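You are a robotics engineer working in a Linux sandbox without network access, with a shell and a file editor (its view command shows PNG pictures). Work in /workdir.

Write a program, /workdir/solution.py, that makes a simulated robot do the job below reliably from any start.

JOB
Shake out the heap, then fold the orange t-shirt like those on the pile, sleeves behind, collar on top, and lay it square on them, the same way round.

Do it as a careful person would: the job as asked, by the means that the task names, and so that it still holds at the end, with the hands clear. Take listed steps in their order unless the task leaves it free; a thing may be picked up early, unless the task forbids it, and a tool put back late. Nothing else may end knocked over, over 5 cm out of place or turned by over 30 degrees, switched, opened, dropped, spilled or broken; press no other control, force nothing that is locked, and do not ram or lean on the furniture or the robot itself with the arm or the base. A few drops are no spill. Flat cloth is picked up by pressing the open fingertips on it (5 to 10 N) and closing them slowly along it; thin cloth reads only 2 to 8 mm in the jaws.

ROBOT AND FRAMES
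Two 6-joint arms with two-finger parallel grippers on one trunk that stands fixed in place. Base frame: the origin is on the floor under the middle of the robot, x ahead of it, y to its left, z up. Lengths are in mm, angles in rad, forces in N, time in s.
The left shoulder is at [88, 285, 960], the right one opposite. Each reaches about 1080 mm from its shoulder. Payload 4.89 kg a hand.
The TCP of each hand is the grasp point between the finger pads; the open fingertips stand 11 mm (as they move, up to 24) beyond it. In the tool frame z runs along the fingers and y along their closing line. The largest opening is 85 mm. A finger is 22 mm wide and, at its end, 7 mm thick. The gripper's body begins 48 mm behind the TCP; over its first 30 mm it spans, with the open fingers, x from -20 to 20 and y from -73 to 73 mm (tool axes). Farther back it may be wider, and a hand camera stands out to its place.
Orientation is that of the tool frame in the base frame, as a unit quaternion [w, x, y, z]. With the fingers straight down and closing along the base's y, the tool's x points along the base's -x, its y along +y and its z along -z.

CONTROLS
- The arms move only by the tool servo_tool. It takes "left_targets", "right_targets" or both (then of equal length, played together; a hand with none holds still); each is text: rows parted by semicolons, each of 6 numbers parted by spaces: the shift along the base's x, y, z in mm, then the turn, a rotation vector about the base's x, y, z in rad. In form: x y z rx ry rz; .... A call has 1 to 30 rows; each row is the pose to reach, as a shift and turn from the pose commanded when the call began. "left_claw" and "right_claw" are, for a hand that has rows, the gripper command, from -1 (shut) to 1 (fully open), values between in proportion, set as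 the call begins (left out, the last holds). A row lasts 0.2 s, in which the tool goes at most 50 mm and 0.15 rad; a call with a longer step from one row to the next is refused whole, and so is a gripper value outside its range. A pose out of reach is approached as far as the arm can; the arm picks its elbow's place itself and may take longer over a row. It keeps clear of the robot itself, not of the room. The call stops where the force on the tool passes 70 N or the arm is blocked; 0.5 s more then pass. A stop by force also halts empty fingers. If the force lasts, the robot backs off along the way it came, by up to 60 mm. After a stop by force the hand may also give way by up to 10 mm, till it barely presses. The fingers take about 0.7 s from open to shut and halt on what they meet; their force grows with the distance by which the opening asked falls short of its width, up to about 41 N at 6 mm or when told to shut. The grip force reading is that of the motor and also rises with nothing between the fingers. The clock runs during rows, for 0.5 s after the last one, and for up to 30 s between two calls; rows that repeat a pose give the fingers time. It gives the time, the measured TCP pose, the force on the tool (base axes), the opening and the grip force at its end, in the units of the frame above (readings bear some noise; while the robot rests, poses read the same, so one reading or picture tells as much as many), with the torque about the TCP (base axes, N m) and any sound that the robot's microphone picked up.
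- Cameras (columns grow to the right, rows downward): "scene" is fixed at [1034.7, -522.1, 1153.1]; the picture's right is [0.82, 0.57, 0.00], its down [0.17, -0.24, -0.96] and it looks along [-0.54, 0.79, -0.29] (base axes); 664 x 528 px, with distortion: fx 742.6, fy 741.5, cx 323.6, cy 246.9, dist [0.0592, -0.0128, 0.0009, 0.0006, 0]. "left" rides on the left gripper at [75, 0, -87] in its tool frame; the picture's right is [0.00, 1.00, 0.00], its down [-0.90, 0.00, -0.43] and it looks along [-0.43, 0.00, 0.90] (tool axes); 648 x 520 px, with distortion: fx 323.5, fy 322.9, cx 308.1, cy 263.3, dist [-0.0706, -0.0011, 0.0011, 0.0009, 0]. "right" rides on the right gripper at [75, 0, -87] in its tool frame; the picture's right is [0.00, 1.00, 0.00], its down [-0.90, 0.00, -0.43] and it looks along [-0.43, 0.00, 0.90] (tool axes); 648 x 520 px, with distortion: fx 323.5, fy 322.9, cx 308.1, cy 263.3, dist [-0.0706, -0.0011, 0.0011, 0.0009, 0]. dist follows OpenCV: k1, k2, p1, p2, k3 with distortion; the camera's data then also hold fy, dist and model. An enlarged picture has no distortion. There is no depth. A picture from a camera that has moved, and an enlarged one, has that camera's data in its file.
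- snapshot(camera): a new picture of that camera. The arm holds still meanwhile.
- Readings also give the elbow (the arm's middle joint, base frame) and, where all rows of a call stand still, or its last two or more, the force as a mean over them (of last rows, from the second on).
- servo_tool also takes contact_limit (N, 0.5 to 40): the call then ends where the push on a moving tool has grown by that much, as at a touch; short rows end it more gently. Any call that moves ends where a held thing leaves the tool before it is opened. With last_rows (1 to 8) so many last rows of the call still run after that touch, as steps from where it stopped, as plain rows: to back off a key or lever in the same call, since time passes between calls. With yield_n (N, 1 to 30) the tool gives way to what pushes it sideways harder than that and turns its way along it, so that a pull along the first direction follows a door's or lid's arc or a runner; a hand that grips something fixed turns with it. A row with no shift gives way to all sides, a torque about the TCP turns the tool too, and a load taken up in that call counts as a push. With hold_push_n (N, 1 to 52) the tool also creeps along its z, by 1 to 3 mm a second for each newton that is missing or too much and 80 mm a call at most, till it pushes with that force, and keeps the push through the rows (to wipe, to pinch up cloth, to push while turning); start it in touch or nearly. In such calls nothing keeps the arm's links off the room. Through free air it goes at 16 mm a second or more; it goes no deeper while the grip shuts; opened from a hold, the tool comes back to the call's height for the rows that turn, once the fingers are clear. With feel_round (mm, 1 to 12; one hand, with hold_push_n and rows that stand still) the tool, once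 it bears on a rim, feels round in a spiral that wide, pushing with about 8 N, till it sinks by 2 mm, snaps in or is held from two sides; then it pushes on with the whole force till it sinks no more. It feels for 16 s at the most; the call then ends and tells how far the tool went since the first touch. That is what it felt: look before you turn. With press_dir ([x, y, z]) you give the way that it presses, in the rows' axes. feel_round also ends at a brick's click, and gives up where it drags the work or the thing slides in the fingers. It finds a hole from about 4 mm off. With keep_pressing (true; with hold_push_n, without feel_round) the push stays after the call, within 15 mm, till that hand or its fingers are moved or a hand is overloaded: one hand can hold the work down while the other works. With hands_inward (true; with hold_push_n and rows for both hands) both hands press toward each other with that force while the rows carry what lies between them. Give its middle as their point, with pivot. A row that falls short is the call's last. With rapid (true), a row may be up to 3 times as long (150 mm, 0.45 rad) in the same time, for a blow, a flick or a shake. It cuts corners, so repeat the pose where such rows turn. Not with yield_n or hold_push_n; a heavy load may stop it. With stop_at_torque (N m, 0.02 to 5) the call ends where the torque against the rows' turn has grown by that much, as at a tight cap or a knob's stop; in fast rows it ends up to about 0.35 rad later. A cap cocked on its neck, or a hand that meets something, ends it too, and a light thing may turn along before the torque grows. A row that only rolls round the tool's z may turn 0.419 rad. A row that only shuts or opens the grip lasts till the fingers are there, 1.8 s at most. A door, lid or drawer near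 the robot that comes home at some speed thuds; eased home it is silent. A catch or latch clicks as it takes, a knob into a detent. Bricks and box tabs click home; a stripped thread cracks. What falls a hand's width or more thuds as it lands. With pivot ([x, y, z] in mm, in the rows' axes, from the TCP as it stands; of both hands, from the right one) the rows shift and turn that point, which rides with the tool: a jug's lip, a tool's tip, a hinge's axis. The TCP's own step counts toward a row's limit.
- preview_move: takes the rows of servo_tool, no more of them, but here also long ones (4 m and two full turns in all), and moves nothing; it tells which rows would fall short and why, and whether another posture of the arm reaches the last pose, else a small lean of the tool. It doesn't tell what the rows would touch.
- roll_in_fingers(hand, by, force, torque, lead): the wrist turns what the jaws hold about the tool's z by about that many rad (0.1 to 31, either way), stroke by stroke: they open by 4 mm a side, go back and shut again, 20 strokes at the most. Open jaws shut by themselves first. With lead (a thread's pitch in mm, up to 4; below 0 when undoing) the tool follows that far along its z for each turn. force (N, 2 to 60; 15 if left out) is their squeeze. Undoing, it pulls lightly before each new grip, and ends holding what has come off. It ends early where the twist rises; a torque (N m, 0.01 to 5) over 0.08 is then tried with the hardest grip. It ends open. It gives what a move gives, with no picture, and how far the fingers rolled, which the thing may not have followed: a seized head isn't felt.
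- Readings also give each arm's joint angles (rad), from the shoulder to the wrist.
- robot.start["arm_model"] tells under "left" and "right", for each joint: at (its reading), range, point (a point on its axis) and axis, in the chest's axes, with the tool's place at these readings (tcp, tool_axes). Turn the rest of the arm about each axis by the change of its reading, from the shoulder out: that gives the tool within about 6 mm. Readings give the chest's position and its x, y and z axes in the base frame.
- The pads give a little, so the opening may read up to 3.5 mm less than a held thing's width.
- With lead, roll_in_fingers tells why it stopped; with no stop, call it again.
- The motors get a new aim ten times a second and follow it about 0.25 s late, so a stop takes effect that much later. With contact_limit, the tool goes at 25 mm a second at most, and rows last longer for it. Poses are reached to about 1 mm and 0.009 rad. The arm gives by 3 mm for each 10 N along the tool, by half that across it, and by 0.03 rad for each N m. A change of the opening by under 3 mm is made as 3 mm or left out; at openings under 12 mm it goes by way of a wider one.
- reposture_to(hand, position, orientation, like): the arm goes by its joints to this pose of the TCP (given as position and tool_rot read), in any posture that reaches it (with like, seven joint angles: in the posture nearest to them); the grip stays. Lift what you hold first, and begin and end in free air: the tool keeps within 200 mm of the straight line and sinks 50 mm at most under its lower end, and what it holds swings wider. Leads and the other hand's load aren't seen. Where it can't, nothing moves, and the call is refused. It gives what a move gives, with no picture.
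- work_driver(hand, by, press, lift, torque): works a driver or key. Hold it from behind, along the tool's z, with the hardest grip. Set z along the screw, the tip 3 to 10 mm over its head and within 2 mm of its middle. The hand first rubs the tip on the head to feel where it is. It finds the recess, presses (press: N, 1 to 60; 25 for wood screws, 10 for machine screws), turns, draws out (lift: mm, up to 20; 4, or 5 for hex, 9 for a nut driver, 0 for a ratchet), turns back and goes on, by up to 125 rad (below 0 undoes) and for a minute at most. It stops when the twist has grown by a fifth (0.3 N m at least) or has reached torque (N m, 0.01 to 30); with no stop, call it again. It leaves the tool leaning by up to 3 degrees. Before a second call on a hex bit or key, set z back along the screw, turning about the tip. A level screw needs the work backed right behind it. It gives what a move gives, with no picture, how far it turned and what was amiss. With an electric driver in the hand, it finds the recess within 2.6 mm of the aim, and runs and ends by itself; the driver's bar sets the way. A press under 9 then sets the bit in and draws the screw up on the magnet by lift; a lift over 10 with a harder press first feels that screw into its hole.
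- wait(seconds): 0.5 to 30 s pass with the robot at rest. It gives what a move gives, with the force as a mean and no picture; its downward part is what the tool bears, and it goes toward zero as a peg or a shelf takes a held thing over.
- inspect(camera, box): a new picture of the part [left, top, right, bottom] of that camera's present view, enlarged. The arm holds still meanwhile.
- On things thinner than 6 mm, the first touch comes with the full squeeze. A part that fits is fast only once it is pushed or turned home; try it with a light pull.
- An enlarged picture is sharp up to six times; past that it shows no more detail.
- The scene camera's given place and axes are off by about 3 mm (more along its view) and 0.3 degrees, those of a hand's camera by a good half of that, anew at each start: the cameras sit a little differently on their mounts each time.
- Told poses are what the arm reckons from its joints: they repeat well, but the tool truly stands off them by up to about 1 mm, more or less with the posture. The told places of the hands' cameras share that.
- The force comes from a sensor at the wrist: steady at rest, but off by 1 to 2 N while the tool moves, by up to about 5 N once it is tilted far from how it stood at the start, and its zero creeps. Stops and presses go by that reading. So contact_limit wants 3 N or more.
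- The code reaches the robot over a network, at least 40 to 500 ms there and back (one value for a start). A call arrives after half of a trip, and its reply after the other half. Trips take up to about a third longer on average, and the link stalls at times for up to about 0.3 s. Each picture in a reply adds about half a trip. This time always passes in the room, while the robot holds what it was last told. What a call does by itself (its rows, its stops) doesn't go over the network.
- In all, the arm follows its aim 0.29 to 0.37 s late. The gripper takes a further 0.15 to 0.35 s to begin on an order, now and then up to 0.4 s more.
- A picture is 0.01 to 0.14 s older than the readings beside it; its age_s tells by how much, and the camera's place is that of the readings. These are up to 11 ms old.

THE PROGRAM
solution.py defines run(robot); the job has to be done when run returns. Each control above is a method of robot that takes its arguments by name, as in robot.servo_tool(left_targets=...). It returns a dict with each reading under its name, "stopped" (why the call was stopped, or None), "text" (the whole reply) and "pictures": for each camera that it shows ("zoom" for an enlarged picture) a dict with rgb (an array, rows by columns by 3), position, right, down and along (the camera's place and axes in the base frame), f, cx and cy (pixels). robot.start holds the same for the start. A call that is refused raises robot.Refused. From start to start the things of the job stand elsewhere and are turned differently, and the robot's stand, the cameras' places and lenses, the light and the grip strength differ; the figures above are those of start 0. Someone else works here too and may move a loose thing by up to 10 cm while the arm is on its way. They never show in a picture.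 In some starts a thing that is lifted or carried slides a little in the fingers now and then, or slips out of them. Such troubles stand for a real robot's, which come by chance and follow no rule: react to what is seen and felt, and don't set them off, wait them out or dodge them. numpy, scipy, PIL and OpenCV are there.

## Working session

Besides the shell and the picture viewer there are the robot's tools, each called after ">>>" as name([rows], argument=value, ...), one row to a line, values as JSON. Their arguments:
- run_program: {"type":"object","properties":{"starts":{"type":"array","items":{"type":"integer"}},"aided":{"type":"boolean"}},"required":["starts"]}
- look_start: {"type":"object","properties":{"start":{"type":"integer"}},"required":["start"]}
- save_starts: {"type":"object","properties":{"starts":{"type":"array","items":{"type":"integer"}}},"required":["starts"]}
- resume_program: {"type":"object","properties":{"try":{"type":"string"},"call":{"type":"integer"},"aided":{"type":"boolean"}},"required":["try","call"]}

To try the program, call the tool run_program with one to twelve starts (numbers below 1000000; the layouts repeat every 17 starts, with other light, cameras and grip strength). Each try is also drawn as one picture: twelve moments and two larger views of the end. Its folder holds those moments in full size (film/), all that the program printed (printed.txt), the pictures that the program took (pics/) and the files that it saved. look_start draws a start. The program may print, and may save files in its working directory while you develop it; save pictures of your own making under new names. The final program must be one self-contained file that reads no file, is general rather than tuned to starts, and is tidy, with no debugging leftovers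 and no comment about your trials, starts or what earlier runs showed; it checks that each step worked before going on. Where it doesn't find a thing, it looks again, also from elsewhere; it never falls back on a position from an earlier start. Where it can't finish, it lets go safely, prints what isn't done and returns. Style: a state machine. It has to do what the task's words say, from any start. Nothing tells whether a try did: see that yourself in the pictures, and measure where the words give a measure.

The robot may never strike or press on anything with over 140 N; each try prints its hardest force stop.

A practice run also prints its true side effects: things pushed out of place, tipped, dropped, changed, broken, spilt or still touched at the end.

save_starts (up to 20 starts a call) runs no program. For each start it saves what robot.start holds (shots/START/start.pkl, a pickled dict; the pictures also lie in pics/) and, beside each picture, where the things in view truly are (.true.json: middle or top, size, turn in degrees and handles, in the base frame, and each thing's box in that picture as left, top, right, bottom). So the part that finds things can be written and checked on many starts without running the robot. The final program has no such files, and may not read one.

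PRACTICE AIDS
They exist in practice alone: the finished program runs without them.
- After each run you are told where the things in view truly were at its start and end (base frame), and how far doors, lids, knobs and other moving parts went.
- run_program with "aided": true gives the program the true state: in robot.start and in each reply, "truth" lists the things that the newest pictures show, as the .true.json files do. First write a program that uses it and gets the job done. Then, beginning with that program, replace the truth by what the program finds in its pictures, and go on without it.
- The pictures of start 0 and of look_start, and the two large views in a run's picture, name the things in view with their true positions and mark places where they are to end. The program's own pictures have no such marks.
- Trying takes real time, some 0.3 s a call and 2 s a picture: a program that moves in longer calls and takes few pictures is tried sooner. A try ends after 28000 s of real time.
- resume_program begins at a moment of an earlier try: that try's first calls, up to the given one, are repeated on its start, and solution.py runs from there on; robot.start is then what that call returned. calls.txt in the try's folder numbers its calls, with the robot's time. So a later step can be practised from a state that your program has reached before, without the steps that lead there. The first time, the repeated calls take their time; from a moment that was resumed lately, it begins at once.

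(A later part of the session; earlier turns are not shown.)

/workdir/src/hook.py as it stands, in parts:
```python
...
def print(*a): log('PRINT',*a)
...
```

```bash
cd /workdir; sed -n 310,357p src/d_job.py; cat src/c_arms.py
```

```text
    def sleeve_grips(self, fit, sides):
        """Pinches on the tops of both sleeves, if the shoulders lie open and the hands need not cross."""
        if max(fit.agrees_at(on_shoulder_line(70 * side), 70) for side in (1, -1)) < 0.6:
            return None
        edges = {hand: fit.edge_near(on_shoulder_line(165 * sides[hand]), 8) for hand in HANDS}
        if unit(edges["left"][0] - edges["right"][0]) @ self.bench.left < 0.4:
            return None
        grips = {hand: pinch_pose(hand, point, self.table, normal, self.bench.angle - 0.8 * SIDE[hand])
                 for hand, (point, normal) in edges.items()}
        return grips if all(tips is not None for tips in grips.values()) else None

    def corner_grip(self, fit, sides):
        """A pinch on a corner of the hem, if one lies open."""
        seen = {hand: fit.agrees_at(HEM_CORNER * [1, sides[hand]]) for hand in HANDS}
        for hand in sorted(HANDS, key=seen.get, reverse=True):
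            point, normal = fit.edge_near(HEM_CORNER * [1, sides[hand]], 18)
            tips = pinch_pose(hand, point, self.table, perp(normal))
            if seen[hand] > 0.4 and tips is not None:
                return {hand: tips}
        return None

    @staticmethod
    def sleeves_open(fit):
        return min(fit.agrees_at(SLEEVE_TIP * [1, side], 100) for side in (1, -1)) > 0.5

    def lies_flat(self, fit):
        hem = self.bench.own(fit.xy((-SHIRT_LENGTH, 0)))
        placed = abs(wrap(fit.angle - self.bench.angle)) < 0.15 and 0 < hem[0] < 75 and abs(hem[1]) < 60
        corners = min(fit.agrees_at(HEM_CORNER * [1, side], 70) for side in (1, -1))
        return placed and fit.match > 0.68 and fit.cover > 0.94 and self.sleeves_open(fit) and corners > 0.7

    def spread(self):
        """Hold the shirt by both sleeves, shake it and lay it face down, collar away."""
        try:
            self.arms.pinch(self.grips, 30, above=90)
        except Missed:
            return self.judge
        self.spreads += 1
        span = self.stretch(390)
        self.arms.shake(110)
        self.lay(span, 390, -30, 372)
        return self.judge

    # ------------------------------------------------------------ folding

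    def look_at_folds(self):
        """Follow the shirt through its side folds; one that went wrong shows in the outline."""
# ---------------------------------------------------------------- the arms

# A pose is [x, y, z, yaw, lean_x, lean_y]. With yaw and lean zero the fingers point down and
# close along y; lean is the way the fingertips swing out, its length the angle from the plumb.
ARM_BASE = {"left": np.array([60.0, 420.0, 960.0]), "right": np.array([60.0, -420.0, 960.0])}
FINGERS_DOWN = Rotation.from_quat([0, 1, 0, 0])
CAMERA_IN_TOOL = np.array([75.0, 0.0, -87.0])
OPEN, SHUT = 85.0, 0.0
FINGER_WIDTH = 22.0


def pose(xy, z, yaw=0.0, lean=(0.0, 0.0)):
    return np.array([xy[0], xy[1], z, yaw, lean[0], lean[1]], float)


def shifted(q, xy=(0.0, 0.0), dz=0.0):
    return q + pose(xy, dz)


def rotation(q):
    return Rotation.from_rotvec([q[5], -q[4], 0]) * Rotation.from_rotvec([0, 0, q[3]]) * FINGERS_DOWN


def finger_length(opening):
    """How far the fingertips stand beyond the TCP."""
    return math.sqrt(57 ** 2 - (opening / 2 - 6) ** 2) - 33


def behind(tips, opening=SHUT, gap=0.0):
    """The TCP pose that puts the fingertips at a pose, or a gap short of it."""
    return tips - np.r_[rotation(tips).apply([0, 0, finger_length(opening) + gap]), 0, 0, 0]


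def outward(hand, xy):
    return unit(np.asarray(xy[:2]) - ARM_BASE[hand][:2])


def spare_reach(hand, q):
    """How much farther the upper arm and forearm could stretch at a TCP pose."""
    tool = rotation(q).apply([0, 0, 1])
    wrist = q[:3] - 242 * tool - ARM_BASE[hand]
    if norm(wrist[:2]) < 200:
        return -1.0
    plane = heading(angle_of(wrist) + SIDE[hand] * math.asin(134 / norm(wrist[:2])))
    joint = wrist - 100 * unit(np.cross(tool, [*perp(plane), 0]))
    return 817 - math.hypot(joint[:2] @ plane, joint[2])


def within_reach(hand, q):
    """A TCP pose, leaned outward as far as the reach needs."""
    for lean in np.arange(0, 1.6, 0.02):
        leaned = q + pose((0, 0), 0, 0, lean * outward(hand, q))
        if spare_reach(hand, leaned) > 4:
            return leaned
    raise Trouble(f"a place is out of the {hand} hand's reach")


def pinch_pose(hand, xy, z, closing, near_yaw=None):
    """A fingertip pose that closes about along a line and leans only square to it, or None."""
    bearing = angle_of(outward(hand, xy))
    near_yaw = bearing if near_yaw is None else near_yaw
    wanted = near_yaw + wrap(2 * (angle_of(closing) - np.pi / 2 - near_yaw)) / 2
    for give in np.linspace(0, 1, 6):
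        yaw = wanted + give * wrap(2 * (bearing - wanted)) / 2
        way = heading(yaw) * np.sign(math.cos(yaw - bearing))
        for lean in np.arange(0, 0.25 + 0.4 * give, 0.02):
            tips = pose(xy, z, yaw, lean * way)
            if spare_reach(hand, behind(tips, 30)) > 8:
                return tips
    return None


def together(*stages):
    """Turn a series of {hand: pose} into {hand: series of poses}."""
    return {hand: [stage[hand] for stage in stages] for hand in stages[0]}


class Arms:
    """Moves both hands through poses and keeps track of which of them hold cloth."""

    def __init__(self, robot):
        self.robot = robot
        self.reading = robot.start
        self.holding = []

    def position(self, hand):
        return np.array(self.reading[hand + "_position"], float)

    def orientation(self, hand):
        return Rotation.from_quat(np.roll(self.reading[hand + "_tool_rot"], -1))

    def at(self, hand):
        """The hand's pose; the joints tell which whole turn of the yaw it is in."""
        turned = self.orientation(hand)
        tool = turned.apply([0, 0, 1])
        lean = unit(tool[:2]) * math.acos(np.clip(-tool[2], -1, 1))
        yaw = angle_of((Rotation.from_rotvec([-lean[1], lean[0], 0]) * turned).apply([-1, 0, 0]))
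        joints = self.reading[hand + "_joint angles"]
        rough = SIDE[hand] * (joints[6] - joints[0])
        return np.r_[self.position(hand), rough + wrap(yaw - rough), lean]

    def play(self, paths, opening=None, **options):
        """Send rows of poses. Returns whether a touch that was asked for ended them."""
        for first in range(0, max(map(len, paths.values())), 30):
            call = dict(options)
            for hand, path in paths.items():
                start, back = self.position(hand), self.orientation(hand).inv()
                rows = [np.r_[q[:3] - start, (rotation(q) * back).as_rotvec()] for q in path[first:first + 30]]
                call[hand + "_targets"] = ";".join(" ".join(f"{v:.4f}" for v in row) for row in rows)
                if opening is not None and hand not in self.holding:
                    call[hand + "_claw"] = 2 * opening / OPEN - 1
            try:
                self.reading = self.robot.servo_tool(**call)
            except self.robot.Refused as refusal:
                raise Trouble(f"a move was refused: {refusal}") from refusal
            self.check_hold()
            stopped = self.reading["stopped"]
            if stopped and "contact_limit" in options and "blocked" not in stopped:
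                return True
            if stopped and "left the tool" not in stopped:
                raise Trouble(stopped)
            if "hold_push_n" not in options:
                for hand, path in paths.items():
                    if norm(self.position(hand) - path[first:first + 30][-1][:3]) > 15:
                        raise Trouble(f"the {hand} hand fell short of its pose")
        return False

    def go(self, goals, step=45.0, rest=0, **options):
        """Move in straight lines through {hand: pose or list of poses}, the hands in step."""
        stops = {hand: [self.at(hand)] + [within_reach(hand, q) for q in np.atleast_2d(goal)]
                 for hand, goal in goals.items()}
        paths = {hand: [] for hand in goals}
        for k in range(1, max(map(len, stops.values()))):
            legs = {hand: (q[min(k - 1, len(q) - 1)], q[min(k, len(q) - 1)]) for hand, q in stops.items()}
            count = max(max(norm((b - a)[:3]) / step, math.hypot(abs(b[3] - a[3]), norm((b - a)[4:])) / 0.12)
                        for a, b in legs.values())
            for hand, (a, b) in legs.items():
                paths[hand] += list(np.linspace(a, b, max(math.ceil(count), 1) + 1)[1:])
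        return self.play({hand: path + path[-1:] * rest for hand, path in paths.items()}, **options)

    def stay(self, hands, rows, **options):
        self.play({hand: [self.at(hand)] * rows for hand in hands}, **options)

    def gripping(self, hand):
        return 0.6 < self.reading[hand + "_grip_width"] < 25

    def check_hold(self):
        held, self.holding = self.holding, [hand for hand in self.holding if self.gripping(hand)]
        if held != self.holding:
            raise Trouble("the shirt slipped out of the fingers")

    def pinch(self, tips, opening, above=70):
        """Press the open fingertips on the cloth at {hand: pose} and close them along it."""
        self.go({hand: [shifted(behind(q, opening), dz=above), behind(q, opening, 8)] for hand, q in tips.items()},
                opening=opening)
        self.stay(tips, 3, hold_push_n=7)
        self.grip(list(tips), hold_push_n=7)

    def grip(self, hands, **options):
        self.stay(hands, 1, opening=SHUT, **options)
        if not all(self.gripping(hand) for hand in hands):
            self.let_go(hands)
            raise Missed("the fingers closed on nothing")
        self.holding += hands

    def let_go(self, hands, opening=40, sweep=(0.0, 0.0), rise=0.0):
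        """Open the fingers, draw them off the cloth along sweep and rise, and lift them."""
        self.holding = [hand for hand in self.holding if hand not in hands]
        here = {hand: self.at(hand) for hand in hands}
        self.go({hand: [q] * 3 + [shifted(q, sweep, rise), shifted(q, sweep, 70)] for hand, q in here.items()},
                step=30, opening=opening)

    def shake(self, drop):
        here = {hand: self.at(hand) for hand in self.holding}
        self.play({hand: ([shifted(q, dz=-drop)] * 2 + [q] * 2) * 2 for hand, q in here.items()}, rapid=True)

    def feel(self, hand, start, way):
        """Move the open fingers from a pose along a way till they touch. Returns how far they went."""
        self.go({hand: [shifted(start, dz=50), start]}, opening=OPEN)
        if not self.go({hand: start + np.r_[way, 0, 0, 0]}, contact_limit=3):
            self.lift(hand)
            raise Missed("the fingers found nothing to touch")
        return float((self.position(hand) - start[:3]) @ unit(way))

    def touch(self, hand, tips, margin):
        """Lower the open fingers onto a surface within a margin of a pose. Returns its height."""
        return tips[2] + margin - self.feel(hand, shifted(behind(tips, OPEN), dz=margin), (0, 0, -2 * margin))

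    def slide(self, hand, push, *moves):
        """Press on what the fingers touch and take it along, by (shift, turn) from where it is."""
        pressing = {"hold_push_n": push, "press_dir": [0, 0, -1]}
        self.stay([hand], 3, **pressing)
        self.go({hand: [self.at(hand) + pose(shift, 0, turn) for shift, turn in moves]}, step=20, **pressing)
        self.lift(hand)

    def lift(self, hand):
        self.go({hand: shifted(self.at(hand), dz=70)})

    def picture(self, hand, box=None):
        if box is None:
            return self.robot.snapshot(camera=hand)["pictures"][hand]
        return self.robot.inspect(camera=hand, box=box)["pictures"]["zoom"]
```

```bash
cd /workdir; cat src/a_geometry.py src/b_vision.py
```

```text
"""Shake out a heaped t-shirt, fold it like those on the pile and lay it on them.

The shirt is shaken and drawn out by two opposite corners, then laid face down by its
sleeves. Both sides are folded onto its back and the hem over them. The pile is slid within
reach of both hands, the folded shirt is turned over onto it, and the stack is slid back.
Class Job holds the states; each one looks first, acts, and names the state that follows.

Lengths are in mm and angles in rad, in the robot's base frame.
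"""
import math
from collections import Counter

import cv2
import numpy as np
from scipy.ndimage import gaussian_filter1d
from scipy.spatial import cKDTree
from scipy.spatial.transform import Rotation

HANDS = ("left", "right")
OTHER = {"left": "right", "right": "left"}
SIDE = {"left": 1, "right": -1}


class Trouble(Exception):
    """A step did not work; the job goes on from what is seen and felt next."""


class Missed(Trouble):
    """A step failed before it changed anything, so it can simply be done again."""


class GiveUp(Exception):
    """The job cannot be finished."""


# ---------------------------------------------------------------- plane geometry

def norm(v):
    return float(np.linalg.norm(v))


def unit(v):
    return np.asarray(v, float) / max(norm(v), 1e-9)


def wrap(a):
    return (a + np.pi) % (2 * np.pi) - np.pi


def heading(a):
    return np.array([math.cos(a), math.sin(a)])


def angle_of(v):
    return math.atan2(v[1], v[0])


def perp(v):
    return np.array([-v[1], v[0]])


def turning(a):
    return np.column_stack([heading(a), perp(heading(a))])


def distances(points, point):
    return np.linalg.norm(points - point, axis=1)


def resample(polygon, step=5.0, smooth=1.2):
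    """Evenly spaced points round a polygon, and their outward normals."""
    p = np.array(polygon, float)
    if cv2.contourArea(p.astype(np.float32), oriented=True) < 0:
        p = p[::-1]
    p = np.vstack([p, p[:1]])
    run = np.r_[0, np.cumsum(np.linalg.norm(np.diff(p, axis=0), axis=1))]
    at = np.linspace(0, run[-1], int(run[-1] / step), endpoint=False)
    points = np.c_[np.interp(at, run, p[:, 0]), np.interp(at, run, p[:, 1])]
    along = gaussian_filter1d(points, smooth, axis=0, order=1, mode="wrap")
    along /= np.maximum(np.linalg.norm(along, axis=1, keepdims=True), 1e-9)
    return points, np.c_[along[:, 1], -along[:, 0]]


def centroid(polygon):
    m = cv2.moments(polygon.astype(np.float32))
    return np.array([m["m10"], m["m01"]]) / m["m00"]


def depth_in(polygon, point):
    """How far a point lies inside a polygon; negative outside."""
    return cv2.pointPolygonTest(polygon.astype(np.float32), (float(point[0]), float(point[1])), True)


class Frame:
    """Axes on the table: the first points ahead, the second to the left of it."""

    def __init__(self, origin, angle):
        self.origin = np.array(origin, float)
        self.angle = float(wrap(angle))
        self.ahead = heading(angle)
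        self.left = perp(self.ahead)

    def xy(self, own):
        return np.asarray(own, float) @ turning(self.angle).T + self.origin

    def own(self, xy):
        return (np.asarray(xy, float) - self.origin) @ turning(self.angle)


# ---------------------------------------------------------------- pictures

CELL = 2.0
GRID_CORNER = np.array([200.0, -750.0])
GRID_SIZE = (540, 850)


def to_cells(xy):
    return ((np.asarray(xy, float) - GRID_CORNER) / CELL)[..., ::-1]


def to_xy(cells):
    return np.asarray(cells, float)[..., ::-1] * CELL + GRID_CORNER


def disk(radius):
    n = 2 * round(radius / CELL) + 1
    return cv2.getStructuringElement(cv2.MORPH_ELLIPSE, (n, n))


def filled(polygon, grow=0):
    """Mask of a polygon on the grid, grown or (below 0) shrunk."""
    mask = np.zeros(GRID_SIZE, np.uint8)
    cv2.fillPoly(mask, [np.round(to_cells(polygon) * 8).astype(np.int32)], 1, shift=3)
    return (cv2.dilate if grow > 0 else cv2.erode)(mask, disk(abs(grow))) > 0


def outlines(mask, least=4000):
    """Outlines of the patches of a mask, the largest first."""
    found, _ = cv2.findContours(mask.astype(np.uint8), cv2.RETR_EXTERNAL, cv2.CHAIN_APPROX_NONE)
    found = sorted(found, key=cv2.contourArea, reverse=True)
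    return [to_xy(c[:, 0]) for c in found if cv2.contourArea(c) * CELL ** 2 > least]


def project(picture, points):
    """Pixel columns and rows of points in the base frame."""
    axes = np.array([picture["right"], picture["down"], picture["along"]], float)
    q = (points - np.array(picture["position"], float)) @ axes.T
    x, y = (q[..., i] / np.maximum(q[..., 2], 1e-3) for i in (0, 1))
    k1, k2, p1, p2, k3 = picture.get("dist", np.zeros(5))
    r2 = np.minimum(x * x + y * y, 3.0)
    k = 1 + r2 * (k1 + r2 * (k2 + r2 * k3))
    u = x * k + 2 * p1 * x * y + p2 * (r2 + 2 * x * x)
    v = y * k + p1 * (r2 + 2 * y * y) + 2 * p2 * x * y
    return u * picture["f"] + picture["cx"], v * picture.get("fy", picture["f"]) + picture["cy"]


class Plan:
    """A picture redrawn on the level plane at a height, with masks of what it shows."""

    def __init__(self, picture, height):
        x, y = (GRID_CORNER[i] + CELL * np.arange(GRID_SIZE[i]) for i in (0, 1))
        grid = np.stack(np.meshgrid(x, y, [height], indexing="ij"), -1)[:, :, 0]
        u, v = (a.astype(np.float32) for a in project(picture, grid))
        rows, columns = picture["rgb"].shape[:2]
        self.seen = (u > 0) & (u < columns - 1) & (v > 0) & (v < rows - 1)
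        self.rgb = cv2.remap(picture["rgb"], u, v, cv2.INTER_LINEAR)
        r, g, b = cv2.split(cv2.GaussianBlur(self.rgb, (3, 3), 0).astype(np.float32) + 4)
        green = (g > 1.25 * r) & (g > 0.95 * b) & (g > 25)
        self.mat = cv2.morphologyEx(green.astype(np.uint8), cv2.MORPH_OPEN, disk(6)) > 0
        orange = (r > 1.6 * g) & (g > 1.12 * b) & (r > 45)
        orange = cv2.morphologyEx(orange.astype(np.uint8), cv2.MORPH_OPEN, disk(2))
        orange |= cv2.dilate(orange, disk(4)) & (r > 1.3 * g)
        self.cloth = cv2.morphologyEx(orange, cv2.MORPH_CLOSE, disk(4)) > 0

    def outline_at(self, point, without=None):
        """The outline of the cloth at or nearest to a point, or None."""
        cloth = self.cloth if without is None else self.cloth & ~without
        return max(outlines(cloth), key=lambda o: depth_in(o, point), default=None)

    def printed(self, polygon):
        """The places within a polygon that show the pale print."""
        inside = filled(polygon, -8) & self.seen
        if not inside.any():
            return np.zeros((0, 2))
        _, saturation, value = cv2.split(cv2.cvtColor(self.rgb, cv2.COLOR_RGB2HSV))
        pale = (saturation < 0.6 * np.median(saturation[inside])) & (value >= np.median(value[inside]))
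        return to_xy(np.argwhere(inside & pale)[:, ::-1])

    def shows_print(self, polygon):
        return len(self.printed(polygon)) * CELL ** 2 > 700


# ---------------------------------------------------------------- the shirt's shape

# Half the cut of the shirt, from the neck to the hem. Ahead is toward the collar.
CUT = np.array([(-15, 0), (-14, 25), (-8, 40), (0, 48), (-12, 58), (-47, 128),
                (-110, 240), (-196, 195), (-187, 156), (-437, 157)], float)
SHOULDER_LINE, SLEEVE_TIP, CUFF_END, HEM_CORNER = CUT[4:7], CUT[6], CUT[7], CUT[9]
SHIRT_LENGTH = -HEM_CORNER[0]


def on_shoulder_line(across):
    return np.array([np.interp(abs(across), SHOULDER_LINE[:, 1], SHOULDER_LINE[:, 0]), across])


class Pattern:
    """The shirt's outline, flat or folded. folds: side (1, -1) -> half width on that side."""

    def __init__(self, folds=(), length=SHIRT_LENGTH):
        def half(side):
            if side not in folds:
                return CUT * [1, side]
            return np.vstack([CUT[:5], on_shoulder_line(folds[side]), (-length, folds[side])]) * [1, side]
        self.polygon = np.vstack([half(1), half(-1)[:0:-1]])
        self.points, self.normals = resample(self.polygon)


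class Fit(Frame):
    """A pattern drawn onto a seen outline from a first guess, and how well the two agree."""

    def __init__(self, pattern, outline, guess):
        super().__init__(guess.origin, guess.angle)
        self.pattern, self.outline = pattern, outline
        points, normals = resample(outline)
        tree = cKDTree(np.c_[pattern.points, 25 * pattern.normals])
        for gate in (25, 18, 12, 10, 8, 8):
            p, n = self.own(points), normals @ turning(self.angle)
            nearest = tree.query(np.c_[p, 25 * n])[1]
            q, m = pattern.points[nearest], pattern.normals[nearest]
            good = (distances(p, q) < gate) & (np.sum(n * m, axis=1) > 0.8)
            if good.sum() < 8:
                break
            p, q, m = p[good], q[good], m[good]
            middle = q.mean(axis=0)
            arm = (q - middle) / 100
            rows = np.c_[m, arm[:, 0] * m[:, 1] - arm[:, 1] * m[:, 0]]
            step = np.linalg.solve(rows.T @ rows + 0.5 * np.eye(3), rows.T @ np.sum((p - q) * m, axis=1))
            angle = self.angle + step[2] / 100
            super().__init__(self.xy(middle + step[:2]) - turning(angle) @ middle, angle)
        self.polygon = self.xy(pattern.polygon)
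        drawn = np.c_[self.xy(pattern.points), 15 * pattern.normals @ turning(self.angle).T]
        self.gaps = cKDTree(np.c_[points, 15 * normals]).query(drawn)[0]
        seen, shape = filled(outline), filled(self.polygon)
        self.match = float(np.mean(np.exp(-(self.gaps / 12) ** 2)))
        self.cover = np.sum(seen & shape) / max(shape.sum(), 1)
        self.outside = np.sum(seen & ~filled(self.polygon, 8)) * CELL ** 2

    def agrees_at(self, own, radius=45):
        """The share of the pattern's edge near a point that the outline follows."""
        return float(np.mean(self.gaps[distances(self.pattern.points, own) < radius] < 14))

    def edge_near(self, own, inset):
        """The point just inside the outline nearest to a point of the pattern, and the normal there."""
        points, normals = resample(self.outline, 4.0, 3.5)
        i = np.argmin(distances(points, self.xy(own)))
        return points[i] - inset * normals[i], normals[i]


def find_pattern(pattern, outline):
    """The best fit of a pattern to an outline that may show only a part of it."""
    points, normals = (a[::2] for a in resample(outline))
    seen, own = (np.arctan2(n[:, 1], n[:, 0]) for n in (normals, pattern.normals))
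    middle, own_middle = points.mean(axis=0), pattern.points.mean(axis=0)
    guesses = []
    for angle in np.arange(0, 2 * np.pi, np.pi / 30):
        i, j = np.nonzero(np.abs(wrap(seen[:, None] - own[None] - angle)) < 0.25)
        shifts = points[i] - (pattern.points[j] - own_middle) @ turning(angle).T - middle
        votes = np.histogram2d(*shifts.T, bins=60, range=[[-240, 240]] * 2)[0]
        votes = cv2.GaussianBlur(votes, (0, 0), 0.9)
        shift = np.array(np.unravel_index(votes.argmax(), votes.shape)) * 8 - 236
        guesses.append((votes.max(), Frame(middle + shift - turning(angle) @ own_middle, angle)))
    guesses.sort(key=lambda guess: -guess[0])
    fits = [Fit(pattern, outline, guess) for _, guess in guesses[:20]]
    return max(fits, key=lambda fit: fit.match + fit.cover - fit.outside / 90000)


class Box(Frame):
    """The rectangle of a folded shirt, from its outline. Ahead is toward the collar."""

    def __init__(self, outline, angle):
        points, normals = resample(outline, 3.0, 3.0)
        for gate in (0.45, 0.25, 0.2):
            off = wrap(4 * (np.arctan2(normals[:, 1], normals[:, 0]) - angle)) / 4
            angle += np.sum(off[np.abs(off) < gate]) / max(np.sum(np.abs(off) < gate), 1)
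        p, n = points @ turning(angle), normals @ turning(angle)
        edges = p[n[:, 0] < -0.85, 0], p[n[:, 1] < -0.85, 1], p[n[:, 1] > 0.85, 1]
        if min(map(len, edges)) < 10:
            raise Trouble("the folded shirt has no straight edges")
        bottom, right, left = map(np.median, edges)
        low, high = np.array([bottom, right]), np.array([p[:, 0].max(), left])
        super().__init__(turning(angle) @ (low + high) / 2, angle)
        self.size = high - low
        self.length, self.width = self.size
        self.sticks_out = float(np.max(np.abs(self.own(points)) - self.size / 2))

    @property
    def polygon(self):
        return self.xy(np.array([(1, 1), (1, -1), (-1, -1), (-1, 1)]) * self.size / 2)
```

```bash
cd /workdir; cat src/hook.py; cat tmp/mk.sh tmp/rep.sh tmp/show.py tmp/off.py tmp/zoom.py; ls runs/032_start47 | head -80
```

```text
# ================= development hook =================
import time as _time, pickle as _pickle, os as _os, traceback as _tb
_LOG=[]; _N=[0]; _T0=_time.time(); _PLAN=[None]; _DRAW=[]; _STATE=['']; _K=[0]
def log(*a):
    if not _LOG: _LOG.append(open('log.txt','w'))
    __import__('builtins').print(*a,file=_LOG[0],flush=True)
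def print(*a): log('PRINT',*a)
def I(v): return np.round(v).astype(int).tolist()
def _flush():
    p=_PLAN[0]; _PLAN[0]=None
    if p is None or p.state=='survey' and not _DRAW: _DRAW.clear(); return
    im=p.rgb.copy(); txt=[]
    for kind,d in _DRAW:
        if kind=='poly': cv2.polylines(im,[np.round(to_cells(d)*8).astype(np.int32)],True,(255,255,0),1,cv2.LINE_AA,3)
        elif kind=='pt': cv2.circle(im,tuple(int(v) for v in to_cells(d[:2])),3,(0,80,255),-1)
        else: txt.append(d)
    c,r=p.focus
    c0,r0=np.maximum(to_cells(np.array(c)-r).astype(int),0); n=int(r)
    im=im[r0:r0+n,c0:c0+n][::-1,::-1]; im=cv2.resize(im,(360,360),interpolation=cv2.INTER_CUBIC)
    for k,t in enumerate([f'{p.n} {p.state}']+txt[-2:]): cv2.putText(im,t,(3,354-14*k),0,0.42,(255,255,255),1,cv2.LINE_AA)
    _K[0]+=1; cv2.imwrite('v%03d_%s.png'%(p.n,p.state),im[:,:,::-1]); _DRAW.clear()
_plan_init=Plan.__init__
def _pi(self,picture,height):
    _plan_init(self,picture,height); _flush(); self.n=_N[0]; self.state=_STATE[0]; c=picture['position']
    self.focus=((c[0]+255,c[1]+20),330) if 'dist' not in picture or not np.any(picture['dist']) else (((800,c[1]),400) if self.state=='survey' else ((c[0]+100,c[1]),220) if c[2]<1030 else (c[:2],190))
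    _PLAN[0]=self
Plan.__init__=_pi
_inside=[0]; _fp=find_pattern
def _note(f):
    t='m%.2f c%.2f o%d a%d %s'%(f.match,f.cover,f.outside,math.degrees(f.angle),I(f.origin)); log('   fit',t); _DRAW.extend([('poly',f.polygon),('txt',t)])
def find_pattern(*a):
    _inside[0]=1; f=_fp(*a); _inside[0]=0; _note(f); return f
_fit_init=Fit.__init__
def _fi(self,*a):
    _fit_init(self,*a)
    if not _inside[0]: _note(self)
Fit.__init__=_fi
_box_init=Box.__init__
def _bi(self,*a):
    _box_init(self,*a); t='%s %s a%.1f out%d'%(I(self.origin),I(self.size),math.degrees(self.angle),self.sticks_out); log('   box',t)
    _DRAW[:]=[('poly',self.polygon),('txt',t)]
Box.__init__=_bi
_pinch=Arms.pinch
def _p(self,tips,*a,**k):
    _DRAW.extend(('pt',q) for q in tips.values()); _flush(); return _pinch(self,tips,*a,**k)
Arms.pinch=_p
class _Spy:
    def __init__(s,r): s.r=r; s.start=r.start; s.Refused=r.Refused; s.arms=None
    def __getattr__(s,name):
        def call(**kw):
            r=getattr(s.r,name)(**kw); _N[0]+=1
            if 'left_position' in r and s.arms:
                s.arms.reading=r; a=s.arms
                log(_N[0],'r%.0f t%.0f'%(_time.time()-_T0,r['time_s']),(r.get('stopped') or '')[17:80],
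                    *['%s%s y%.2f l%.2f F%s w%s'%(h[0].upper(),I(a.position(h)),a.at(h)[3],norm(a.at(h)[4:]),I(r[h+'_contact_force']),r[h+'_grip_width']) for h in HANDS if h+'_targets' in kw])
                extra=[l for l in r['text'].split('\n') if l and not l.startswith(('left','right','chest','time_s','stopped'))]
                if extra: log('   text',' | '.join(extra)[:300])
            elif r.get('truth'):
                for t in r['truth']:
                    if 'orange' in t['name']: log('   truth',{k:(I(t[k]) if k!='lies_open' else t[k]) for k in t if k in('centre','yaw','top_z','own_corners','neck','lies_open')})
            return r
        return call
def _pack(v):
    if isinstance(v,(Frame,Pattern)): return {'__c':type(v).__name__,**{k:_pack(x) for k,x in v.__dict__.items()}}
    return v
def _unpack(v):
    if isinstance(v,dict) and '__c' in v:
        o=object.__new__(globals()[v['__c']]); o.__dict__.update({k:_unpack(x) for k,x in v.items() if k!='__c' and not(k=='polygon' and v['__c']=='Box')}); return o
    return v
_attempt=Job.attempt
def _a(self,state):
    n=state.__name__; log('== %s (after call %d)'%(n,_N[0]),'table %.1f top %.1f'%(self.table,self.pile_top),self.folds or '')
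    _pickle.dump((n,self.arms.holding,{k:_pack(v) for k,v in self.__dict__.items() if k!='arms'}),open('state_%d_%s.pkl'%(_N[0],n),'wb'))
    if self.visits[n]>STOP.get(n,99) or self.arms.reading['time_s']>LIMIT: _flush(); raise SystemError('stop at '+n)
    _STATE[0]=n
    return _attempt(self,state)
Job.attempt=_a
STOP={}; LIMIT=1e9; RESUME=None; EXTRA=None
def run(robot):
    spy=_Spy(robot); job=Job(spy); spy.arms=job.arms; state=None
    try:
        if RESUME:
            n,job.arms.holding,d=_pickle.load(open(RESUME,'rb')); job.__dict__.update({k:_unpack(v) for k,v in d.items()})
            _N[0]=int(_os.path.basename(RESUME).split('_')[1]); job.visits[n]-=1; state=getattr(job,n)
            if 'left_position' not in robot.start: job.arms.reading=spy.wait(seconds=0.5)
        if EXTRA: state=EXTRA(job,state)
        if state or not EXTRA: job.run(state)
    except SystemError as e: log(e)
    except Exception: log(_tb.format_exc()); __import__('builtins').print('CRASH')
    _flush()
#!/bin/bash
# mk.sh 'python settings' | mk.sh final
cd /workdir; cat src/a_geometry.py src/b_vision.py src/c_arms.py src/d_job.py > solution.py
if [ "$1" != final ]; then cat src/hook.py >> solution.py; [ -n "$2" ] && cat $2 >> solution.py; echo "$1" >> solution.py; fi
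python3 -c "import solution"
#!/bin/bash
# rep.sh run-glob [lines]
cd /workdir; date; for d in runs/$1; do echo "#### $d"; sed 's/(.* hand): the force on the tool changed by as much as was a[s]*/TOUCH/' $d/log.txt | grep -v "${3:-^zzz}" | cut -c1-170 | tail -${2:-100}; done
python3 tmp/show.py 6 320 "runs/$1/v*.png"
import sys,cv2,numpy as np,glob
# usage: show.py cols width files...
cols=int(sys.argv[1]); W=int(sys.argv[2]); ims=[]
for f in sys.argv[3:]:
    rot=f.startswith('r:'); f=f[2:] if rot else f
    for g in sorted(glob.glob(f)):
        a=cv2.imread(g)
        if rot: a=a[::-1,::-1].copy()
        a=cv2.resize(a,(W,int(W*a.shape[0]/a.shape[1])),interpolation=cv2.INTER_AREA)
        cv2.putText(a,g.replace('runs/','').replace('pics/','').replace('.png','').replace('start','s'),(3,14),0,0.45,(0,255,255),1); ims.append(a)
H=max(a.shape[0] for a in ims); ims=[np.pad(a,((0,H-a.shape[0]),(0,0),(0,0))) for a in ims]
while len(ims)%cols: ims.append(np.zeros_like(ims[0]))
cv2.imwrite('tmp/a.png',np.vstack([np.hstack(ims[i:i+cols]) for i in range(0,len(ims),cols)]))
import sys,json,glob,math,cv2,numpy as np
sys.path.insert(0,'/workdir')
exec(''.join(open(f'/workdir/src/{f}.py').read() for f in('a_geometry','b_vision','c_arms','d_job')))
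def I(v): return np.round(v).astype(int).tolist()
def pic(path):
    d=json.load(open(path[:-4]+'.json')); d['rgb']=cv2.imread(path)[:,:,::-1].copy(); return d
def zoom(job, p, name, r=55):
    pic0=SCENE[0] or job.arms.picture('scene'); SCENE[0]=pic0
    u,v=project(pic0,np.array(p,float)); u=int(np.clip(u,r,663-r)); v=int(np.clip(v,r,527-r))
    z=job.arms.picture('scene',[u-r,v-int(r*.8),u+r,v+int(r*.8)]); cv2.imwrite('z%03d_%s.png'%(_N[0],name),z['rgb'][:,:,::-1])
SCENE=[None]
calls.txt
film
film.png
log.txt
pics
printed.txt
solution.py
state_0_survey.pkl
state_100_fold_side.pkl
state_106_fold_side.pkl
state_112_fold_side.pkl
state_118_fold_side.pkl
state_124_fold_side.pkl
state_130_fold_side.pkl
state_136_fold_side.pkl
state_142_fold_side.pkl
state_148_fold_side.pkl
state_154_fold_side.pkl
state_15_find_end.pkl
state_160_fold_side.pkl
state_17_pick_up.pkl
state_21_shake_out.pkl
state_25_draw_out.pkl
state_35_judge.pkl
state_37_pick_up.pkl
state_3_measure.pkl
state_41_shake_out.pkl
state_45_draw_out.pkl
state_56_judge.pkl
state_58_spread.pkl
state_67_judge.pkl
state_69_spread.pkl
state_78_judge.pkl
state_80_fold_side.pkl
state_88_fold_side.pkl
state_94_fold_side.pkl
v003_survey.png
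v005_measure.png
v009_measure.png
v017_find_end.png
v027_draw_out.png
v037_judge.png
v047_draw_out.png
v058_judge.png
v069_judge.png
v080_judge.png
v082_fold_side.png
v090_fold_side.png
v096_fold_side.png
v102_fold_side.png
v108_fold_side.png
v114_fold_side.png
v120_fold_side.png
v126_fold_side.png
v132_fold_side.png
v138_fold_side.png
v144_fold_side.png
v150_fold_side.png
v156_fold_side.png
v162_fold_side.png
```

```bash
cd /workdir; sed -n '/== fold_side (after call 80)/,/== fold_side (after call 100)/p' runs/032_start47/log.txt | cut -c1-200; echo; sed -n '/== fold_side (after call 88)/,/== fold_hem/p' runs/032_start50/log.txt | cut -c1-200; python3 tmp/show.py 4 400 'runs/032_start47/v08*.png' 'runs/032_start47/v09*.png' 'runs/032_start50/v08*.png' 'runs/032_start50/v09*.png'
```

```text
== fold_side (after call 80) table 730.4 top 771.5 
81 r811 t204  L[611, 380, 950] y0.00 l0.01 F[0, 1, 0] w85.2 R[690, -20, 1201] y-0.00 l0.13 F[0, 0, 0] w85.2
   fit m0.80 c0.97 o212 a0 [1106, 11]
83 r818 t207  L[958, 238, 761] y-0.00 l0.30 F[-1, 0, 0] w26.4 R[678, 166, 760] y-0.01 l0.40 F[1, -1, 0] w26.4
84 r825 t209  L[961, 238, 758] y-0.00 l0.30 F[-2, 1, 7] w26.4 R[681, 166, 758] y-0.01 l0.40 F[0, -1, 8] w26.4
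85 r833 t210  L[960, 237, 758] y-0.00 l0.30 F[1, -1, 7] w1.6 R[682, 166, 758] y-0.01 l0.41 F[1, -1, 8] w2.0
86 r857 t215  L[958, -35, 763] y-0.01 l0.43 F[0, 1, -1] w1.6 R[680, 40, 760] y-0.01 l0.39 F[2, 0, 6] w2.0
87 r880 t218  L[958, -34, 834] y-0.01 l0.43 F[0, 0, -1] w29.6 R[680, 39, 827] y-0.01 l0.39 F[1, 0, -1] w30.0
88 r881 t220  L[960, 226, 894] y-0.01 l0.43 F[0, 0, 0] w29.6 R[649, -20, 828] y-0.01 l0.39 F[0, -1, 0] w30.0
== fold_side (after call 88) table 730.4 top 771.5 {1: np.float64(87.85583610699297)}
89 r883 t223  L[609, 380, 950] y0.00 l0.00 F[1, 1, 0] w84.8 R[690, -21, 1200] y0.00 l0.13 F[1, 0, 0] w85.2
   fit m0.86 c0.98 o104 a-1 [1103, 11]
91 r889 t227  L[672, -122, 760] y-0.03 l0.40 F[0, 0, 1] w25.6 R[959, -220, 760] y-0.03 l0.30 F[1, 0, 0] w26.0
92 r895 t229  L[675, -122, 758] y-0.03 l0.40 F[-1, 0, 6] w25.6 R[961, -221, 758] y-0.03 l0.30 F[-1, -1, 7] w26.4
93 r904 t230  L[675, -122, 758] y-0.03 l0.40 F[0, 2, 7] w2.0 R[961, -220, 758] y-0.03 l0.30 F[1, 1, 7] w0.0
94 r918 t233  L[675, -121, 823] y-0.03 l0.39 F[0, 0, -1] w40.0 R[960, -221, 823] y-0.03 l0.30 F[1, -1, 0] w40.0
PRINT fold_side: the fingers closed on nothing
== fold_side (after call 94) table 730.4 top 771.5 {1: 88.16276262958006}
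95 r921 t237  L[610, 380, 951] y-0.01 l0.01 F[0, 0, 0] w85.2 R[690, -20, 1202] y0.00 l0.13 F[0, 0, 0] w85.2
   fit m0.83 c0.97 o164 a0 [1101, 10]
97 r927 t240  L[678, -121, 760] y-0.01 l0.40 F[0, 1, 0] w26.4 R[961, -226, 760] y-0.02 l0.30 F[1, 0, 0] w26.0
98 r936 t242  L[681, -121, 758] y-0.01 l0.40 F[0, 0, 7] w26.8 R[963, -226, 758] y-0.02 l0.30 F[0, -1, 7] w26.4
99 r943 t243  L[682, -121, 758] y-0.01 l0.40 F[0, 0, 8] w2.4 R[964, -225, 758] y-0.02 l0.30 F[0, 1, 7] w0.0
100 r955 t247  L[681, -121, 824] y-0.01 l0.40 F[0, 0, -1] w40.4 R[963, -226, 822] y-0.02 l0.30 F[1, 0, -1] w40.0
PRINT fold_side: the fingers closed on nothing
== fold_side (after call 100) table 730.4 top 771.5 {1: 89.72722244690084}

== fold_side (after call 88) table 730.2 top 771.4 {1: np.float64(87.63182259783818)}
89 r961 t242  L[563, 380, 950] y0.00 l0.01 F[0, 0, 0] w85.2 R[644, -20, 1201] y-0.00 l0.12 F[0, 0, 0] w85.2
   fit m0.80 c0.96 o164 a-4 [1048, -2]
91 r966 t247  L[611, -113, 760] y-0.08 l0.39 F[0, -1, 2] w26.4 R[883, -216, 760] y-0.07 l0.30 F[0, -1, 1] w26.4
92 r974 t249  L[612, -113, 758] y-0.08 l0.39 F[-1, -1, 5] w26.4 R[885, -216, 758] y-0.07 l0.30 F[-1, 0, 7] w26.4
93 r982 t250  L[612, -113, 759] y-0.08 l0.40 F[-1, 0, 7] w2.4 R[885, -215, 758] y-0.08 l0.31 F[0, 1, 8] w0.0
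94 r997 t254  L[612, -113, 825] y-0.08 l0.39 F[0, -1, 1] w40.4 R[884, -216, 824] y-0.08 l0.30 F[1, 0, 0] w40.0
PRINT fold_side: the fingers closed on nothing
== fold_side (after call 94) table 730.2 top 771.4 {1: 83.96546205666478}
95 r999 t258  L[564, 380, 950] y-0.00 l0.01 F[0, 0, 0] w85.2 R[645, -20, 1201] y0.00 l0.14 F[1, 0, 0] w85.2
   fit m0.82 c0.97 o200 a-3 [1046, 0]
97 r1004 t263  L[613, -120, 760] y-0.05 l0.39 F[0, 0, 2] w26.0 R[884, -219, 761] y-0.05 l0.30 F[0, 0, 0] w25.6
98 r1013 t264  L[614, -120, 758] y-0.05 l0.39 F[-1, -1, 4] w26.0 R[887, -218, 758] y-0.05 l0.30 F[-2, 0, 7] w26.0
99 r1026 t267  L[614, -120, 758] y-0.05 l0.40 F[-1, 0, 7] w2.4 R[887, -219, 758] y-0.05 l0.30 F[0, 1, 7] w1.6
100 r1056 t272  L[622, -21, 761] y-0.05 l0.40 F[0, -1, 4] w2.4 R[900, 50, 764] y-0.05 l0.30 F[0, -1, 1] w1.6
101 r1071 t275  L[622, -21, 829] y-0.05 l0.40 F[0, -1, 1] w30.4 R[900, 49, 834] y-0.05 l0.30 F[0, 0, 0] w29.6
102 r1072 t277  L[595, 40, 829] y-0.05 l0.40 F[0, -1, 2] w30.4 R[886, -210, 895] y-0.05 l0.30 F[0, 0, 0] w29.6
== fold_hem (after call 102) table 730.2 top 771.4 {1: 83.96840501776512, -1: np.float64(91.29524017791124)}
```

View /workdir/tmp/a.png

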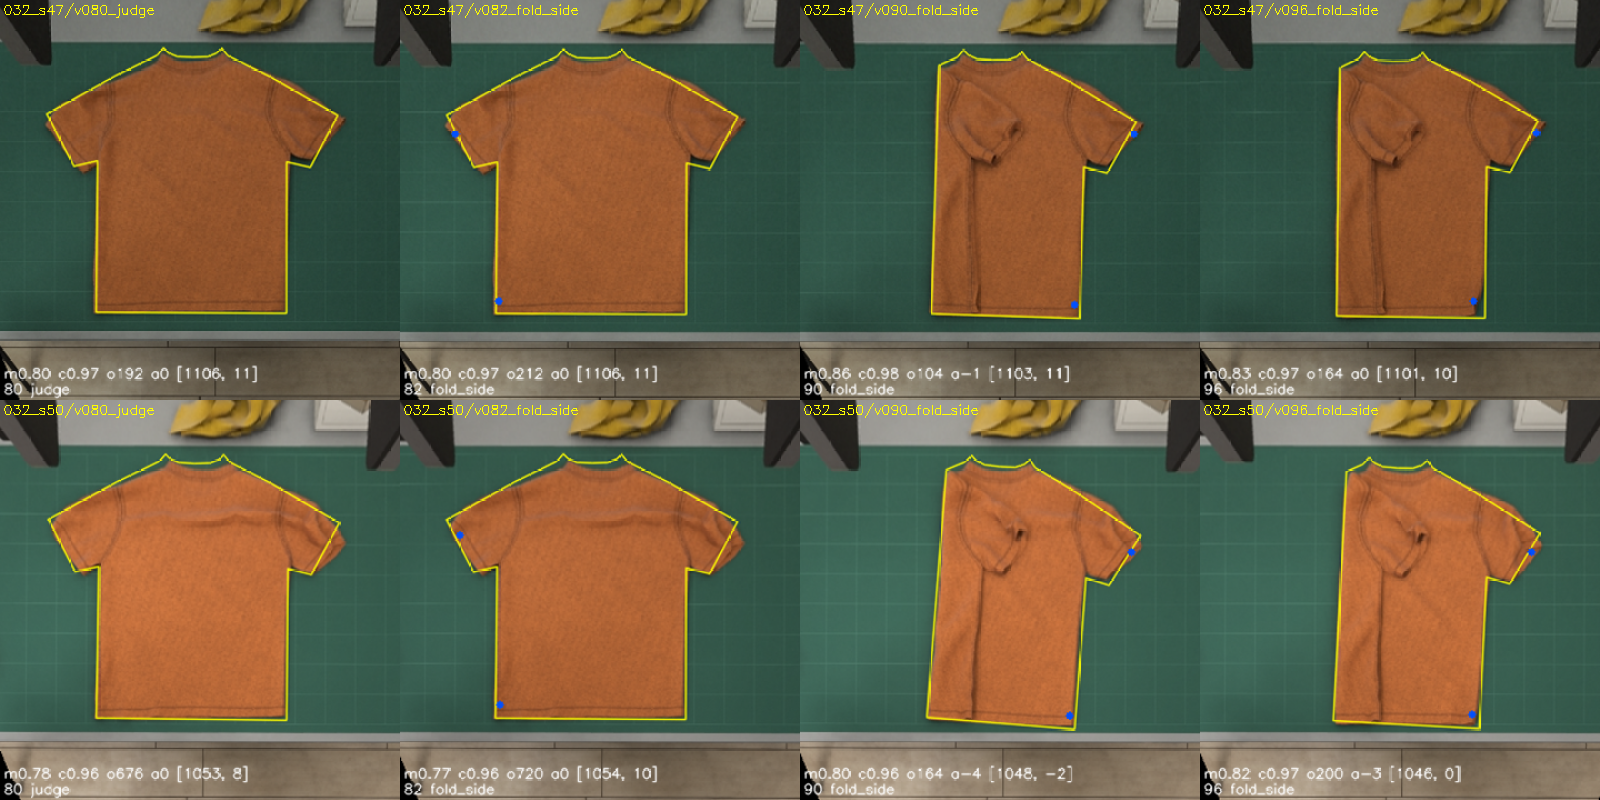

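```bash
cd /workdir; fs=""; for s in 35 39 41 44 45 48 50; do d=runs/032_start$s; fs="$fs $(ls $d/v*turn_shirt.png | head -1) $(ls $d/v*take_up.png | tail -1) $(ls $d/v*fetch_pile.png | tail -1) $(ls $d/v*check_stack.png | head -2 | tr '\n' ' ')"; done; python3 tmp/show.py 5 290 $fs; python3 -c "
import cv2; a=cv2.imread('tmp/a.png'); print(a.shape); cv2.imwrite('tmp/a1.png',a[:1160]); cv2.imwrite('tmp/a2.png',a[1160:])"
```

```text
(2030, 1450, 3)
```

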